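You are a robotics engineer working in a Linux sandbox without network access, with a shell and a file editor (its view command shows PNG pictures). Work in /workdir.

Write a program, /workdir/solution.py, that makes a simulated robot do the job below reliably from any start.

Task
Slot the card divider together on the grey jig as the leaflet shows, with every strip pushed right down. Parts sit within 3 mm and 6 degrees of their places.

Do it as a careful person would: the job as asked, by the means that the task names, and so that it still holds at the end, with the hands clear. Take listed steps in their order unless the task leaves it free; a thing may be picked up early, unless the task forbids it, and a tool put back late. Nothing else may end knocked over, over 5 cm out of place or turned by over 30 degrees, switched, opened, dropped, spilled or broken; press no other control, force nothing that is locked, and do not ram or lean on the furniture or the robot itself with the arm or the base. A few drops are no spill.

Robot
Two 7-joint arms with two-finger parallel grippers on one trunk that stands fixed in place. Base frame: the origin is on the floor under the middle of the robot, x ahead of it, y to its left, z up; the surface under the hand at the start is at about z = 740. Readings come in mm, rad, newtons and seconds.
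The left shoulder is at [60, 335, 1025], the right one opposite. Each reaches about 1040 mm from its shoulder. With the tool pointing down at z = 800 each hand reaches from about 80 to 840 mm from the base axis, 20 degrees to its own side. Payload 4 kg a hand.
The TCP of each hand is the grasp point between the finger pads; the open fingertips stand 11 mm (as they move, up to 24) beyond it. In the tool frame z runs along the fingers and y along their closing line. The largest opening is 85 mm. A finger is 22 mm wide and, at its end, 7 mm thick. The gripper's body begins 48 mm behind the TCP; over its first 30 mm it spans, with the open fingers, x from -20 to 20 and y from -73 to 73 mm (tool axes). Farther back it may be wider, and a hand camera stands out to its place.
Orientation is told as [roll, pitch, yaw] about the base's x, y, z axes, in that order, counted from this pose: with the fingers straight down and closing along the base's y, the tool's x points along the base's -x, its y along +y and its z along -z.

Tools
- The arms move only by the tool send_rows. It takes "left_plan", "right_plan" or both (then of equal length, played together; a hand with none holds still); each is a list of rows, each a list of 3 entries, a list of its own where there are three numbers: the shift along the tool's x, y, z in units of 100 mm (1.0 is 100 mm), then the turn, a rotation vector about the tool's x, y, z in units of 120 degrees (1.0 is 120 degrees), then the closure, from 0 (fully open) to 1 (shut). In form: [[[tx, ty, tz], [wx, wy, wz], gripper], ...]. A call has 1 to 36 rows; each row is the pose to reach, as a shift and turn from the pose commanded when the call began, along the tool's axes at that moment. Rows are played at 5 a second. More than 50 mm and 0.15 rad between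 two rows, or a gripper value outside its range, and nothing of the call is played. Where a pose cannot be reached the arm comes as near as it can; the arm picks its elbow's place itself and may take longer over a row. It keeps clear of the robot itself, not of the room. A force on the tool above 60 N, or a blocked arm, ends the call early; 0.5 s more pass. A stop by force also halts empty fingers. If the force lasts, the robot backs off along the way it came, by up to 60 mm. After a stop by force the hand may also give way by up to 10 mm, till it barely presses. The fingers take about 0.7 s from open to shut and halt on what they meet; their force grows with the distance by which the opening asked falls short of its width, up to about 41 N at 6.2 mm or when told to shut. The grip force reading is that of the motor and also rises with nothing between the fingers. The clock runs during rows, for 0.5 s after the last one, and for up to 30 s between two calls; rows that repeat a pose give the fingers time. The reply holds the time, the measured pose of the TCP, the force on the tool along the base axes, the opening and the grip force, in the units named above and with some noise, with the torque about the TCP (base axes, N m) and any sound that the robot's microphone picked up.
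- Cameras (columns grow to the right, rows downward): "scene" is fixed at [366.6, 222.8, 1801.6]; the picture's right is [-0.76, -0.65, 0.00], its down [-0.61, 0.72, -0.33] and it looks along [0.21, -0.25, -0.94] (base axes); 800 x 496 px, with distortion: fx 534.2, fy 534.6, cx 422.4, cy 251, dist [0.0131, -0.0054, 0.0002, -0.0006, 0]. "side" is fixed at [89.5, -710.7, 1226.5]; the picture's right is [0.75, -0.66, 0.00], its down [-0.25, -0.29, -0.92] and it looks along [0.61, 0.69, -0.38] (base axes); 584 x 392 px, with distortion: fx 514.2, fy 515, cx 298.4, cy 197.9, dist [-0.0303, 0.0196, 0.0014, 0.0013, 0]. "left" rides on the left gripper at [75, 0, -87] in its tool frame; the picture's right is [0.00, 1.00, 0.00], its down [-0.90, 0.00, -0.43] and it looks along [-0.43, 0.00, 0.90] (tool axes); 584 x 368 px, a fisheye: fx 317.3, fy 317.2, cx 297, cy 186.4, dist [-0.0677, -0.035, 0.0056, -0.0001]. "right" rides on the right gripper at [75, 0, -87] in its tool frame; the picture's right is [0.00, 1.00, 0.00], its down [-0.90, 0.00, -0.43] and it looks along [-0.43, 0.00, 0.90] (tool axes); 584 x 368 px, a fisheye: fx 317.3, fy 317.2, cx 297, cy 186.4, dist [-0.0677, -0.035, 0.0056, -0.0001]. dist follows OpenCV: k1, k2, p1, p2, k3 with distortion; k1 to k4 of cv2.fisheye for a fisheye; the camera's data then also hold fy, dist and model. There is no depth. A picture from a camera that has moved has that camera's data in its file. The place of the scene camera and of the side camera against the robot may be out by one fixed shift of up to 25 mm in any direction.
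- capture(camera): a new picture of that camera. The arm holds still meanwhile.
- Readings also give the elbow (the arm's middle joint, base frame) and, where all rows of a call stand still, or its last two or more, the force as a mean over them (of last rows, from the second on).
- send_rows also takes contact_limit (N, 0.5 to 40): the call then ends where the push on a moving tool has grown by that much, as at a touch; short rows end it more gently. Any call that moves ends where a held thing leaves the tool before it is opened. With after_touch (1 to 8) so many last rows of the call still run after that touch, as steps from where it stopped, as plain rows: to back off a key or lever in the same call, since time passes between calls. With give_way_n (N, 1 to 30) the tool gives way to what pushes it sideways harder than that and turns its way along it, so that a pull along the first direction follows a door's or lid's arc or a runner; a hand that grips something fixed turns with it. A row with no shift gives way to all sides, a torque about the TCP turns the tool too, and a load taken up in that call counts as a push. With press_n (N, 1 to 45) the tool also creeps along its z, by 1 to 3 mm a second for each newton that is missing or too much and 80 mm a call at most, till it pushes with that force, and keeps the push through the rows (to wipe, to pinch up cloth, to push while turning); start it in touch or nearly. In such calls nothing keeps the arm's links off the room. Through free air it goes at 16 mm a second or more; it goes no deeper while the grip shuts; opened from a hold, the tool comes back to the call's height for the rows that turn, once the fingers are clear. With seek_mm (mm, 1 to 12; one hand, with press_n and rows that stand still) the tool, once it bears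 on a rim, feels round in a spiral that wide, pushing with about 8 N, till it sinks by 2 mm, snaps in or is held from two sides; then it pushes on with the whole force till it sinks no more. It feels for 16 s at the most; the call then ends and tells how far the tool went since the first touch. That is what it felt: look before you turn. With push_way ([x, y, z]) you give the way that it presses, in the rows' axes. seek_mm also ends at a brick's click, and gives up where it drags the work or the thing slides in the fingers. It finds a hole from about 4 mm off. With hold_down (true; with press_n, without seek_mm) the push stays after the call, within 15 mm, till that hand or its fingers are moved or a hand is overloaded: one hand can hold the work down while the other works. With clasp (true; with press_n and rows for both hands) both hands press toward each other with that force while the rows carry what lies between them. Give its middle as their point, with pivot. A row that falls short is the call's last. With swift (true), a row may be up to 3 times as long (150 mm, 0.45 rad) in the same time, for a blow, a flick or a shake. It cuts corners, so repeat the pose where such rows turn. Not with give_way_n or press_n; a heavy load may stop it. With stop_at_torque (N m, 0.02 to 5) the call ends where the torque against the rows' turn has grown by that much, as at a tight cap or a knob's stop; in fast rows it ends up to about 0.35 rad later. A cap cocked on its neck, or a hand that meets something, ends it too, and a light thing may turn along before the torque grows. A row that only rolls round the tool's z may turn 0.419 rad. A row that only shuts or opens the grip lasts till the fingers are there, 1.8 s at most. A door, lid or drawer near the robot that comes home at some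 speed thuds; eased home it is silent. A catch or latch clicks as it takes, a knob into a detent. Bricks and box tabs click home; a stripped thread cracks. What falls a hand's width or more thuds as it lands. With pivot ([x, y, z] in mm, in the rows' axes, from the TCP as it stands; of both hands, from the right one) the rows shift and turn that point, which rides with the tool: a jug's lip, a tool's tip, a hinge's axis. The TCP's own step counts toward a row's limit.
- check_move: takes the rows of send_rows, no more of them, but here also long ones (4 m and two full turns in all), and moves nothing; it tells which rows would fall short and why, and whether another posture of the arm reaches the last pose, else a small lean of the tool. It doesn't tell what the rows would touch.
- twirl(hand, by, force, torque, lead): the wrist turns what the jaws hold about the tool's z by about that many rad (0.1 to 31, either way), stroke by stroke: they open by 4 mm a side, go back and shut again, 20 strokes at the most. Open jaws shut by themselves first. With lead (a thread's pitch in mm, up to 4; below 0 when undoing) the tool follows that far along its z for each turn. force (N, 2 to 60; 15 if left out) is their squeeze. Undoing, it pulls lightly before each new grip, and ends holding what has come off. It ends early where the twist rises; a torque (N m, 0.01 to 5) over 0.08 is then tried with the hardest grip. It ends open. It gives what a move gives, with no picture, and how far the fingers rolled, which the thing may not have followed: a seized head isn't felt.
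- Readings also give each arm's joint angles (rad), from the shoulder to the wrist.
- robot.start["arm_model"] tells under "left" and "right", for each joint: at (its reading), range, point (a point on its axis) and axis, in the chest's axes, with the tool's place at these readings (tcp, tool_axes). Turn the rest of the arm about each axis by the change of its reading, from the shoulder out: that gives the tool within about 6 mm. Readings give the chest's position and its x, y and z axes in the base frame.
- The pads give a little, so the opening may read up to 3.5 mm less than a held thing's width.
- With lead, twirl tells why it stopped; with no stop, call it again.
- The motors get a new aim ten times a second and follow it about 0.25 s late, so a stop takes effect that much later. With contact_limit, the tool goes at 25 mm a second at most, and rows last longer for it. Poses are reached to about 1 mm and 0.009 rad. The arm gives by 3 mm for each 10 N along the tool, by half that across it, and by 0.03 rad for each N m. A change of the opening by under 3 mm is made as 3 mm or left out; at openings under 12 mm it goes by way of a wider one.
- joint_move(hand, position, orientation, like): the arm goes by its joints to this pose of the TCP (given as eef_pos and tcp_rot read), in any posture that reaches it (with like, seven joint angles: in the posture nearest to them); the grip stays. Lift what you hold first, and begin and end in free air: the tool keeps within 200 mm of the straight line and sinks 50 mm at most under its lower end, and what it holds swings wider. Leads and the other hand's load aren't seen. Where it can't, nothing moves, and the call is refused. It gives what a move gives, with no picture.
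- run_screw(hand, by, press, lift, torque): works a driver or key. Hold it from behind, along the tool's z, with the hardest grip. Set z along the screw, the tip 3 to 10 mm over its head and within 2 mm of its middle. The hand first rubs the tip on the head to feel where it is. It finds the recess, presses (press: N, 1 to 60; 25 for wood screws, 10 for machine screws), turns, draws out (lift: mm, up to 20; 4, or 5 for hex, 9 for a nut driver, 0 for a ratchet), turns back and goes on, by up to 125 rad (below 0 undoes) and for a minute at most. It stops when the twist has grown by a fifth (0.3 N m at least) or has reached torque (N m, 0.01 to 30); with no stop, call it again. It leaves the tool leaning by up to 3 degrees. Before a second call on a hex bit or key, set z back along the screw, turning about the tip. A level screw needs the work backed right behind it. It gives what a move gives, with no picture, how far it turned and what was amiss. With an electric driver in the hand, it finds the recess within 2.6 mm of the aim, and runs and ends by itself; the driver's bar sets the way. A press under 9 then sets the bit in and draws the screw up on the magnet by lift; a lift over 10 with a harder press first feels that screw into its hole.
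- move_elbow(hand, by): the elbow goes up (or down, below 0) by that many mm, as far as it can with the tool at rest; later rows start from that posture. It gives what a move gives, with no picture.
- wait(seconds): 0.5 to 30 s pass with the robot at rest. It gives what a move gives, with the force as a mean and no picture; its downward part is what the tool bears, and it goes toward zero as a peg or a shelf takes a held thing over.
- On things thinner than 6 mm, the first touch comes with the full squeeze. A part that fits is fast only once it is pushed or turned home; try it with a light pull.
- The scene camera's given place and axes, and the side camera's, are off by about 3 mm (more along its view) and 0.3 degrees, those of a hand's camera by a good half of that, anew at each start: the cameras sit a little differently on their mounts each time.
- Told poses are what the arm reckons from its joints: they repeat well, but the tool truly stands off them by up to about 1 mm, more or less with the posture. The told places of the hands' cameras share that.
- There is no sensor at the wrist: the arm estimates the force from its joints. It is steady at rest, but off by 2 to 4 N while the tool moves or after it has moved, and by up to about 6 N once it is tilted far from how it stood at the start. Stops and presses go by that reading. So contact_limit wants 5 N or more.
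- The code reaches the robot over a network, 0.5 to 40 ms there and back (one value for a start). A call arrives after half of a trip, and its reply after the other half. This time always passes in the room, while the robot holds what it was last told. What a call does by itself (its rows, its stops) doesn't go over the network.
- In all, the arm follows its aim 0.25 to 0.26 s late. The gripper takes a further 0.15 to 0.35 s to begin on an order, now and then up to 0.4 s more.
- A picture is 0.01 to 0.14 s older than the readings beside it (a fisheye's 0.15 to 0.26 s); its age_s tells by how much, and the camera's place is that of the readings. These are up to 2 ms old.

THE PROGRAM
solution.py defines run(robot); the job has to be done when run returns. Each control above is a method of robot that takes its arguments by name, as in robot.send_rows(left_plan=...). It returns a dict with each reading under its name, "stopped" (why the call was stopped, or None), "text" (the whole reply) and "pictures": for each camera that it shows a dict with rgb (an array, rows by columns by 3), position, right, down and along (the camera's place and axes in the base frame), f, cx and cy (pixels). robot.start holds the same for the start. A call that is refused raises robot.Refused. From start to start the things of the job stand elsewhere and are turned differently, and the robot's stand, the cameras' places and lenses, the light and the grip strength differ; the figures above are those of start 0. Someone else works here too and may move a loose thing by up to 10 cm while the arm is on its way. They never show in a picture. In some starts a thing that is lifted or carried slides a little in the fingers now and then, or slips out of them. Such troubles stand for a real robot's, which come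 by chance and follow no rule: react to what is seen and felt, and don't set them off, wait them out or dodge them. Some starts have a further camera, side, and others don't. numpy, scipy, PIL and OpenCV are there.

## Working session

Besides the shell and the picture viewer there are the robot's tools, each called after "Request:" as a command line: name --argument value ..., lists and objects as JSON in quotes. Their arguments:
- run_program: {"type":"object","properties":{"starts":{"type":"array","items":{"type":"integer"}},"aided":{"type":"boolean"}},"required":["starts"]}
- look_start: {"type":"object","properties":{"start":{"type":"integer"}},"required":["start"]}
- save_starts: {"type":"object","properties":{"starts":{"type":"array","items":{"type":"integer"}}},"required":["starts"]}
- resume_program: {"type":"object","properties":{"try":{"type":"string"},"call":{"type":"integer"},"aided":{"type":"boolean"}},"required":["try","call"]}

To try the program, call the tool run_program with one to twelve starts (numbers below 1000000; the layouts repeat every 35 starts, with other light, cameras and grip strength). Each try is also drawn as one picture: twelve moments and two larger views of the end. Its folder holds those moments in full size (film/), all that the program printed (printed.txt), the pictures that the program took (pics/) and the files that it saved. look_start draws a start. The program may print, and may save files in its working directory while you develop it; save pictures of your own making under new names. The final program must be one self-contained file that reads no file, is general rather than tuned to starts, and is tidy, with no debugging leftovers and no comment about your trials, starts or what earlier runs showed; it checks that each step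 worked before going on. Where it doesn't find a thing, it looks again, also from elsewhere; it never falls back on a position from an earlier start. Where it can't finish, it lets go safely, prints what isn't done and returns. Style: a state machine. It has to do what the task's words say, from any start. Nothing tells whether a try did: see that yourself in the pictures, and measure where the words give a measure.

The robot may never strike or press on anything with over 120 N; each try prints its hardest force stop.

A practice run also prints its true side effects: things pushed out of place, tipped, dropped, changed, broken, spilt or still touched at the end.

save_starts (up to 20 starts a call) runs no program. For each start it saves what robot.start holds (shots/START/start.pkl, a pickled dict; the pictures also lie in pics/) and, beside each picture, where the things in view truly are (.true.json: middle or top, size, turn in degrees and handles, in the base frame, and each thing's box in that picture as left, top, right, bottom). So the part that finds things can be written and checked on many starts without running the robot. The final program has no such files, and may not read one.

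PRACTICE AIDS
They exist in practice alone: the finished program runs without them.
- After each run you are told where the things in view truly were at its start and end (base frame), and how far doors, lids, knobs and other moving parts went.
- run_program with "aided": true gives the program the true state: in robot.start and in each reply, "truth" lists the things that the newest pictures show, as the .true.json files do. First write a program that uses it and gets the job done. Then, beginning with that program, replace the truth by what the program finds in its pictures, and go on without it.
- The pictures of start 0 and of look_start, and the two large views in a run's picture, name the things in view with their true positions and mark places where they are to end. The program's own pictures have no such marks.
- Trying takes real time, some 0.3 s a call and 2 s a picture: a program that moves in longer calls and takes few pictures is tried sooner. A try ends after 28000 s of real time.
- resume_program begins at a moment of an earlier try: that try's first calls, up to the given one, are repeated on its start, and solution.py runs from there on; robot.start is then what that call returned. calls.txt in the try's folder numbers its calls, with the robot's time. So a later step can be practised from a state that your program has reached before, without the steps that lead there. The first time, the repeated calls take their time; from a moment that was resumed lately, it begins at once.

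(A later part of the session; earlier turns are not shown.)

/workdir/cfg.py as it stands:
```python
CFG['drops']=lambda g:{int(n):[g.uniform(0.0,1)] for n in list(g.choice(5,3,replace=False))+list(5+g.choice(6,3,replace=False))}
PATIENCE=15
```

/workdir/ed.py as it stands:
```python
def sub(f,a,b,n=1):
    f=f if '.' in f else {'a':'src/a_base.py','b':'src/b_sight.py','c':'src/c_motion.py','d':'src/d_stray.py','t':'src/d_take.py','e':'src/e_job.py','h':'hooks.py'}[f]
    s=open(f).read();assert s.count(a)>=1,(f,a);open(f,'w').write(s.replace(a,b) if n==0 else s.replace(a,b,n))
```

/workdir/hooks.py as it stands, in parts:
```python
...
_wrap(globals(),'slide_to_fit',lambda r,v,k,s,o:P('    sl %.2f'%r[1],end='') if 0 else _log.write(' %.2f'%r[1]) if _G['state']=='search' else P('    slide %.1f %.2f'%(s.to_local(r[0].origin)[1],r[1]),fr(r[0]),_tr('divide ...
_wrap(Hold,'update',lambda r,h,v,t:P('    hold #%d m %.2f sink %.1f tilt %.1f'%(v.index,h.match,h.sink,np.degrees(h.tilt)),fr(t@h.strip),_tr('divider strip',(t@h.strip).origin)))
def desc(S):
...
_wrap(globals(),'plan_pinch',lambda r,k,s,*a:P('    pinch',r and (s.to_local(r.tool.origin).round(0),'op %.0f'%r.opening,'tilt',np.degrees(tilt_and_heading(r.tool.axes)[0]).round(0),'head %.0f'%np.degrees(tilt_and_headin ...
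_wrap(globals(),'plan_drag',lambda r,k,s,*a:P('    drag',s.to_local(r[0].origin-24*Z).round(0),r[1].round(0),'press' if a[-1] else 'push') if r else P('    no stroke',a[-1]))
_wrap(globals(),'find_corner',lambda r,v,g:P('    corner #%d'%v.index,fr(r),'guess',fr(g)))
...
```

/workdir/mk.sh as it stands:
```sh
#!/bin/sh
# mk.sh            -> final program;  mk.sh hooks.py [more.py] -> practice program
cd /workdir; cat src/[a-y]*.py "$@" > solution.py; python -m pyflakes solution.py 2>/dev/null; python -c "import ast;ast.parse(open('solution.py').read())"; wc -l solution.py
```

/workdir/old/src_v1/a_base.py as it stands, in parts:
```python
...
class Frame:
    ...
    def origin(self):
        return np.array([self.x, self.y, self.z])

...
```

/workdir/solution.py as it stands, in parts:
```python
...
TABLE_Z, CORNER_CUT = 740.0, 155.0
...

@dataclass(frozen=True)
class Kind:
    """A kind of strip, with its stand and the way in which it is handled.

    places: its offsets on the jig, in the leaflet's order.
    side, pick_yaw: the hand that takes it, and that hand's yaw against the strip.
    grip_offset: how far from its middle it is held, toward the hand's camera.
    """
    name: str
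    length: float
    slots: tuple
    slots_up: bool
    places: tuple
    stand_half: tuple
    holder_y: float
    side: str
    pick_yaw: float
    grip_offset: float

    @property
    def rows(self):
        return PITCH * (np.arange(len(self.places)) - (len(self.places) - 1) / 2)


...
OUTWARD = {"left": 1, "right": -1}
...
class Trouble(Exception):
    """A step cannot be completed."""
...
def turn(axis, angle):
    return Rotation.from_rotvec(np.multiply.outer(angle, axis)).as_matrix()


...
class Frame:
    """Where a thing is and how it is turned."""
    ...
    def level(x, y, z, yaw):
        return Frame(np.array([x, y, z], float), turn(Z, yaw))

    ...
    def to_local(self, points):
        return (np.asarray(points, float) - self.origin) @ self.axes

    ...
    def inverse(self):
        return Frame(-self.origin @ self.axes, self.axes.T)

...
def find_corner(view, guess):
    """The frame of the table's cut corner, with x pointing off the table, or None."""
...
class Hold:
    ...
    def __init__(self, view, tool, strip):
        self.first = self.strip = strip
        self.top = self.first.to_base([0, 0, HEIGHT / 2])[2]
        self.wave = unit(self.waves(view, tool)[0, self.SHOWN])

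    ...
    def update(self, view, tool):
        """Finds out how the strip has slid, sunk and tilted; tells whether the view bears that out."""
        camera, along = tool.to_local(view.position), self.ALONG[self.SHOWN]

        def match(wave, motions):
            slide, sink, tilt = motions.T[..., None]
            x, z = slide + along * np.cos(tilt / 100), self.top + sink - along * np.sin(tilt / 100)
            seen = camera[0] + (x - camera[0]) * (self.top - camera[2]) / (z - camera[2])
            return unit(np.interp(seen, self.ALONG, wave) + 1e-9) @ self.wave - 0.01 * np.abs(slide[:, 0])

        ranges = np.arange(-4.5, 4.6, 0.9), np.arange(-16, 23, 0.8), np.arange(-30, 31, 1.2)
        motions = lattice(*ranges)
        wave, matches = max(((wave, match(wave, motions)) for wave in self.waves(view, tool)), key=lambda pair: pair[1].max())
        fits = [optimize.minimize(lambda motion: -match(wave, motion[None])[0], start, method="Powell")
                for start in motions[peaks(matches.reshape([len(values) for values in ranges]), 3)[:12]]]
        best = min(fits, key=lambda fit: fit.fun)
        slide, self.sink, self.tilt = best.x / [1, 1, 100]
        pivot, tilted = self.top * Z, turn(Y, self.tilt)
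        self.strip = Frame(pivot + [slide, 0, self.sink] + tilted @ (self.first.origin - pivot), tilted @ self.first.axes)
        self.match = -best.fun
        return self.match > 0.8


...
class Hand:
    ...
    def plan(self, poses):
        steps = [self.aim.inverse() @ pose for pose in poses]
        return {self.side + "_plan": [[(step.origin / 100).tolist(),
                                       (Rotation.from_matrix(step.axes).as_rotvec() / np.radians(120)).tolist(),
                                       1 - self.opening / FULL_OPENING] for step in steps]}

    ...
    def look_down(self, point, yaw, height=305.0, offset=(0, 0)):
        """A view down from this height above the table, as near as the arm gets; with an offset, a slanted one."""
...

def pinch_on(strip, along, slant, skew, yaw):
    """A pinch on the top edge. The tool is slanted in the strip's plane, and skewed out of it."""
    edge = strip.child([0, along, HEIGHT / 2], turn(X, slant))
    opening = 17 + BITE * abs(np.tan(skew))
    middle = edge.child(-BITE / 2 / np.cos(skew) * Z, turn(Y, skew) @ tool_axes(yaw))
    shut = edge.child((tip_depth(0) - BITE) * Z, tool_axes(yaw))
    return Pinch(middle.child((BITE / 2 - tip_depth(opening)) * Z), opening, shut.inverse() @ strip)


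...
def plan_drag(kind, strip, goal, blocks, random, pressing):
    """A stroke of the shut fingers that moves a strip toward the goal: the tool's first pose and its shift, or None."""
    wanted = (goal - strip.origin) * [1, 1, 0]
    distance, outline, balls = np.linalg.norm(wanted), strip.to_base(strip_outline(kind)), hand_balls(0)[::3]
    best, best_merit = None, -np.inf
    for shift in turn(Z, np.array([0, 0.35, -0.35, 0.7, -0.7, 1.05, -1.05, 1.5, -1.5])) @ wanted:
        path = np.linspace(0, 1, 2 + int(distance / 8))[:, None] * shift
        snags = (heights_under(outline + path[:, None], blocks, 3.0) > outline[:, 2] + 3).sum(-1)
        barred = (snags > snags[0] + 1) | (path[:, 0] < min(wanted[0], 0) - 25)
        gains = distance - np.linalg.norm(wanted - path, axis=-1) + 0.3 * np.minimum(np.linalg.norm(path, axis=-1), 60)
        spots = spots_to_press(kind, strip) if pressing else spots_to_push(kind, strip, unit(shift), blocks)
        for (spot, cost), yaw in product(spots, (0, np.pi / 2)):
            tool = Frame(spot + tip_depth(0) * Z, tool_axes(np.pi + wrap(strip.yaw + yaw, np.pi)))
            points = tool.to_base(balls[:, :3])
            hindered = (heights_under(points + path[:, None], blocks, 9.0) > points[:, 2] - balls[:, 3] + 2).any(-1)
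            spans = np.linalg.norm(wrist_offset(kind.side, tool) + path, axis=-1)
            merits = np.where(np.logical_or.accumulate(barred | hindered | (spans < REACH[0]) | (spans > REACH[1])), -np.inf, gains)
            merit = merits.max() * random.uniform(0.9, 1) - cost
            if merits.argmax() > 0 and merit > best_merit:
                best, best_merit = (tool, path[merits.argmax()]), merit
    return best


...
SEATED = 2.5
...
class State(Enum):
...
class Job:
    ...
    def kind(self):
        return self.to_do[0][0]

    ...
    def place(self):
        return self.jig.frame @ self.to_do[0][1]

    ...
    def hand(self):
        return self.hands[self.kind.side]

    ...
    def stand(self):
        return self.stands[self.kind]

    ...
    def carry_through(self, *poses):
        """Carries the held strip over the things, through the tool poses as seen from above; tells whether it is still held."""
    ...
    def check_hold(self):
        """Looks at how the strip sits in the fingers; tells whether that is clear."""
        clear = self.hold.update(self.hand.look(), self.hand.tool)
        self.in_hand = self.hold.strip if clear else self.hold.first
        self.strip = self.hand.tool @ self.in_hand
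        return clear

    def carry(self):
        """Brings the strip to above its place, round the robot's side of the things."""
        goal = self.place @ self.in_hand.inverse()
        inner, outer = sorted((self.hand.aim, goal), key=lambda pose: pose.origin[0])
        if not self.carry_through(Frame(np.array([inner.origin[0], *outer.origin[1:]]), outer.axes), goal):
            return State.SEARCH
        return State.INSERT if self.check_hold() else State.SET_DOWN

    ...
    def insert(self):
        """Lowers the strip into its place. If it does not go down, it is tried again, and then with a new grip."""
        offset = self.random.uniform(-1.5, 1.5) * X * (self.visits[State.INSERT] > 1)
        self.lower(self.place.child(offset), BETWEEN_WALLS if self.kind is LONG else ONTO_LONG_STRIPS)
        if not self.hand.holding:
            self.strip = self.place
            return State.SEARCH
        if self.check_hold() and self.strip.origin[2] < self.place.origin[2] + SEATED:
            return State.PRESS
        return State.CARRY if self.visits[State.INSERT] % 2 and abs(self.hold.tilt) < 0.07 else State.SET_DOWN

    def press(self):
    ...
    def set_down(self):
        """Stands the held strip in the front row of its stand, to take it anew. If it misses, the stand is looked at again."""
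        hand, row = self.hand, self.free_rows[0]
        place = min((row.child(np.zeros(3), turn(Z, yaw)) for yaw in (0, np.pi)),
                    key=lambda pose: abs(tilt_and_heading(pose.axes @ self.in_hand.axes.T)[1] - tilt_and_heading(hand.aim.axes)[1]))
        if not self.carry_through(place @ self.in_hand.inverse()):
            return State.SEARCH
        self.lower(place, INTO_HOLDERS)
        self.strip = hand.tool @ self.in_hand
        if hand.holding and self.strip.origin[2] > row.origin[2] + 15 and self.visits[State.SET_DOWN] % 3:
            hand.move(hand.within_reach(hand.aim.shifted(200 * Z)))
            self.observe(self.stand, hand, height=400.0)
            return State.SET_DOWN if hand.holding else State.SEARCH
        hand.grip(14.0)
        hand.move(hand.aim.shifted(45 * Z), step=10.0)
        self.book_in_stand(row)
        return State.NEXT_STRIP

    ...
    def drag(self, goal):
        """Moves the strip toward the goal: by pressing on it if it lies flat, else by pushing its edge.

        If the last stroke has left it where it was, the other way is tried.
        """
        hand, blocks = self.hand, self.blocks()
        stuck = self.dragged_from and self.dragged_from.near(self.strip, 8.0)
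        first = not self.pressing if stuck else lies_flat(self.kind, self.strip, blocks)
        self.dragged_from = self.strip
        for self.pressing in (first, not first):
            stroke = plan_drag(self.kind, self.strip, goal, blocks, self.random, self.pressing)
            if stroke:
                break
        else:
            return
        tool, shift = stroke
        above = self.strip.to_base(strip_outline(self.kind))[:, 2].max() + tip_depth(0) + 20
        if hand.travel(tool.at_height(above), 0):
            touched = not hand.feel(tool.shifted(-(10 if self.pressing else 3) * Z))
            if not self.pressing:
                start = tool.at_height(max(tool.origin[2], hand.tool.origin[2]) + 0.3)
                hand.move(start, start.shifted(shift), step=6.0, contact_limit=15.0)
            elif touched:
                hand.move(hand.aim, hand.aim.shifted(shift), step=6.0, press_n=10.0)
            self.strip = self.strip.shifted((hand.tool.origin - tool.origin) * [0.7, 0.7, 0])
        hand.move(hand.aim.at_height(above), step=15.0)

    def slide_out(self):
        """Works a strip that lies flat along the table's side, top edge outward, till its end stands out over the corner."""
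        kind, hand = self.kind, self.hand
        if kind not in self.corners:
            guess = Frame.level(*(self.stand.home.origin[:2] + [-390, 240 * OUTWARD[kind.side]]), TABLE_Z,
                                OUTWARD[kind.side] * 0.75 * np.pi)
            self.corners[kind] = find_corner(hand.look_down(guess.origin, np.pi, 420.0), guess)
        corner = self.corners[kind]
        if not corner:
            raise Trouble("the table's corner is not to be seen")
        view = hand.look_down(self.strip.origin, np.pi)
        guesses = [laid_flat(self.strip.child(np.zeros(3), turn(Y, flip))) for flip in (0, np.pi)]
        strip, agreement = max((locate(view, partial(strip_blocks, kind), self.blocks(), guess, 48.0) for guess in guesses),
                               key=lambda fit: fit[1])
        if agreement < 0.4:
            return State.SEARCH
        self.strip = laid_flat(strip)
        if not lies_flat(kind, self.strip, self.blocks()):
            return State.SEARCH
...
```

Request:
resume_program --try "040_start417" --call 46 --aided true

```text
start 417: the program ran to its end; ended at 651 s after 226 calls; force stops 0; side effects: dv long1 is still touched; picture: runs/042_start417/film.png
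truly, at the start (base frame, mm): divider jig middle [628.0, -84.0, 763.0], turned -90.0 degrees; long divider strip middle [560.0, 216.0, 781.0], turned -88.0 degrees; long divider strip middle [598.0, 217.0, 781.0], turned -88.0 degrees; long divider strip middle [636.0, 219.0, 781.0], turned -88.0 degrees; long divider strip middle [674.0, 220.0, 781.0], turned -88.0 degrees; long divider strip middle [712.0, 222.0, 781.0], turned -88.0 degrees; short divider strip middle [533.0, -375.0, 781.0], turned -90.0 degrees; short divider strip middle [571.0, -375.0, 781.0], turned -90.0 degrees; short divider strip middle [609.0, -375.0, 781.0], turned -90.0 degrees; short divider strip middle [647.0, -375.0, 781.0], turned -90.0 degrees; short divider strip middle [685.0, -375.0, 781.0], turned -90.0 degrees; short divider strip middle [723.0, -375.0, 781.0], turned -90.0 degrees; short strip stand middle [628.0, -375.0, 755.0], turned -90.0 degrees; long strip stand middle [636.0, 219.0, 755.0], turned -88.0 degrees; divider leaflet middle [881.0, -85.0, 873.0], turned -90.0 degrees
truly, at the end (base frame, mm): divider jig middle [478.0, -84.0, 763.0], turned -89.0 degrees; long divider strip middle [555.0, -82.0, 845.0], turned -90.0 degrees; long divider strip middle [596.0, 217.0, 781.0], turned -88.0 degrees; long divider strip middle [634.0, 219.0, 781.0], turned -88.0 degrees; long divider strip middle [672.0, 220.0, 781.0], turned -88.0 degrees; long divider strip middle [710.0, 221.0, 781.0], turned -88.0 degrees; short divider strip middle [533.0, -375.0, 781.0], turned -90.0 degrees; short divider strip middle [571.0, -375.0, 781.0], turned -90.0 degrees; short divider strip middle [609.0, -375.0, 781.0], turned -90.0 degrees; short divider strip middle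 [647.0, -375.0, 781.0], turned -90.0 degrees; short divider strip middle [685.0, -375.0, 781.0], turned -90.0 degrees; short divider strip middle [723.0, -375.0, 781.0], turned -90.0 degrees; divider leaflet middle [881.0, -85.0, 873.0], turned -90.0 degrees; short strip stand middle [628.0, -375.0, 755.0], turned -90.0 degrees; long strip stand middle [634.0, 219.0, 755.0], turned -88.0 degrees
CRASH
```

```bash
cd /workdir && grep -A2 -E "TEST" runs/042_start417/log.txt | grep -v "^--" | cut -c1-150 | sed 's/  */ /g' | paste - - - | sed 's/hold #[0-9]* m//; s/lowered//'; grep "locate.*763" runs/042_start417/log.txt | cut -c1-120
```

```text
TEST 0 0 0	  dz -0.0	  0.99 sink 0.0 tilt -0.2 (555.4 -82.9 794.9 | 0.70) true [555.0, -83.0, 795.0] yaw 1.0 tilt 0 z [760.0, 830.0]
TEST 1 0 0	  dz 0.4	  0.98 sink 0.2 tilt 0.2 (555.3 -83.1 794.9 | 0.47) true [555.0, -83.0, 795.0] yaw 1.0 tilt 1 z [760.0, 830.0]
TEST 2 0 0	  dz 0.2	  0.99 sink 0.1 tilt 0.9 (555.7 -83.1 795.0 | 0.48) true [555.0, -83.0, 795.0] yaw 1.0 tilt 1 z [760.0, 830.0]
TEST 0 2 0	  dz 0.1	  0.99 sink -0.1 tilt 1.9 (554.8 -83.1 795.3 | 0.47) true [554.0, -83.0, 795.0] yaw 1.0 tilt 0 z [760.0, 830.0]
TEST 0 -3 0	 stop l the force on the tool changed by as much as at [554.9 -84.8 829.1] goal [555.56 -85.46 820.5 ] F [-0.4 0.6 -1.8] w 3.1	  dz 0.6
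TEST -2 0 0	 stop l the force on the tool changed by as much as at [554. -83.5 828.9] goal [552.94 -82.01 820.28] F [ 2.2 -2.4 0.1] w 3.1	  dz 0.2
TEST -4 0 0	  dz 0.2	  0.99 sink -0.1 tilt -0.1 (554.3 -83.3 795.0 | 0.70) true [554.0, -83.0, 795.0] yaw 1.0 tilt 1 z [760.0, 830.0]
TEST 0 0 0.008	 stop l the force on the tool changed by as much as at [555.1 -83.3 828.8] goal [556.44 -82.11 821.62] F [-0.8 -1.1 0.6] w 2.8	  dz 0.2
TEST 0 0 -0.02	 stop l the force on the tool changed by as much as at [555.1 -83.7 828.7] goal [555. -83.8 821.19] F [-0.8 -1.9 0.2] w 3.1	  dz 0.1
TEST 1.5 2 0	 stop l the force on the tool changed by as much as at [555.4 -83.4 828.6] goal [557.03 -81.02 820.3 ] F [-2.4 -2. 1. ] w 3.1	  dz 0.1
TEST -2 -2 0	 stop l the force on the tool changed by as much as at [554.3 -84.1 828.5] goal [553.78 -83.77 819.54] F [-0.2 0.7 -0.9] w 2.8	  dz 0.1
TEST 3 0 0	 stop l the force on the tool changed by as much as at [555.7 -82.9 828.8] goal [559.01 -82.29 820.79] F [-2.2 -0.8 1.1] w 3.1	  dz 0.1
TEST 0 4 0	 stop l the force on the tool changed by as much as at [554.9 -83.5 828.5] goal [552.82 -79.11 820.52] F [ 0. 0. -0.5] w 2.8	  dz -0.3
TEST 0 -4 0	 stop l the force on the tool changed by as much as at [555.6 -85.3 832.1] goal [555.65 -86.92 820.62] F [-0.7 3.3 -0.3] w 2.8	  dz 3.6
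TEST 0 0 0	 stop l the force on the tool changed by as much as at [555.1 -83.4 832.1] goal [555.25 -80.55 823.84] F [-0.6 -1.3 -1.3] w 3.1	  dz 0.2
    locate #8 (479.6 -83.4 739.2 | 0.62) 0.59 true [478.0, -84.0, 763.0] yaw 1.0 tilt 0 z [740.0, 786.0]
    locate #16 (479.2 -83.7 739.5 | 0.60) 0.61 true [478.0, -84.0, 763.0] yaw 1.0 tilt 0 z [740.0, 786.0]
    locate #26 (479.2 -83.7 740.0 | 0.60) 0.63 true [478.0, -84.0, 763.0] yaw 1.0 tilt 0 z [740.0, 786.0]
    locate #32 (479.4 -82.9 739.8 | 0.54) 0.60 true [478.0, -84.0, 763.0] yaw 1.0 tilt 0 z [740.0, 786.0]
```

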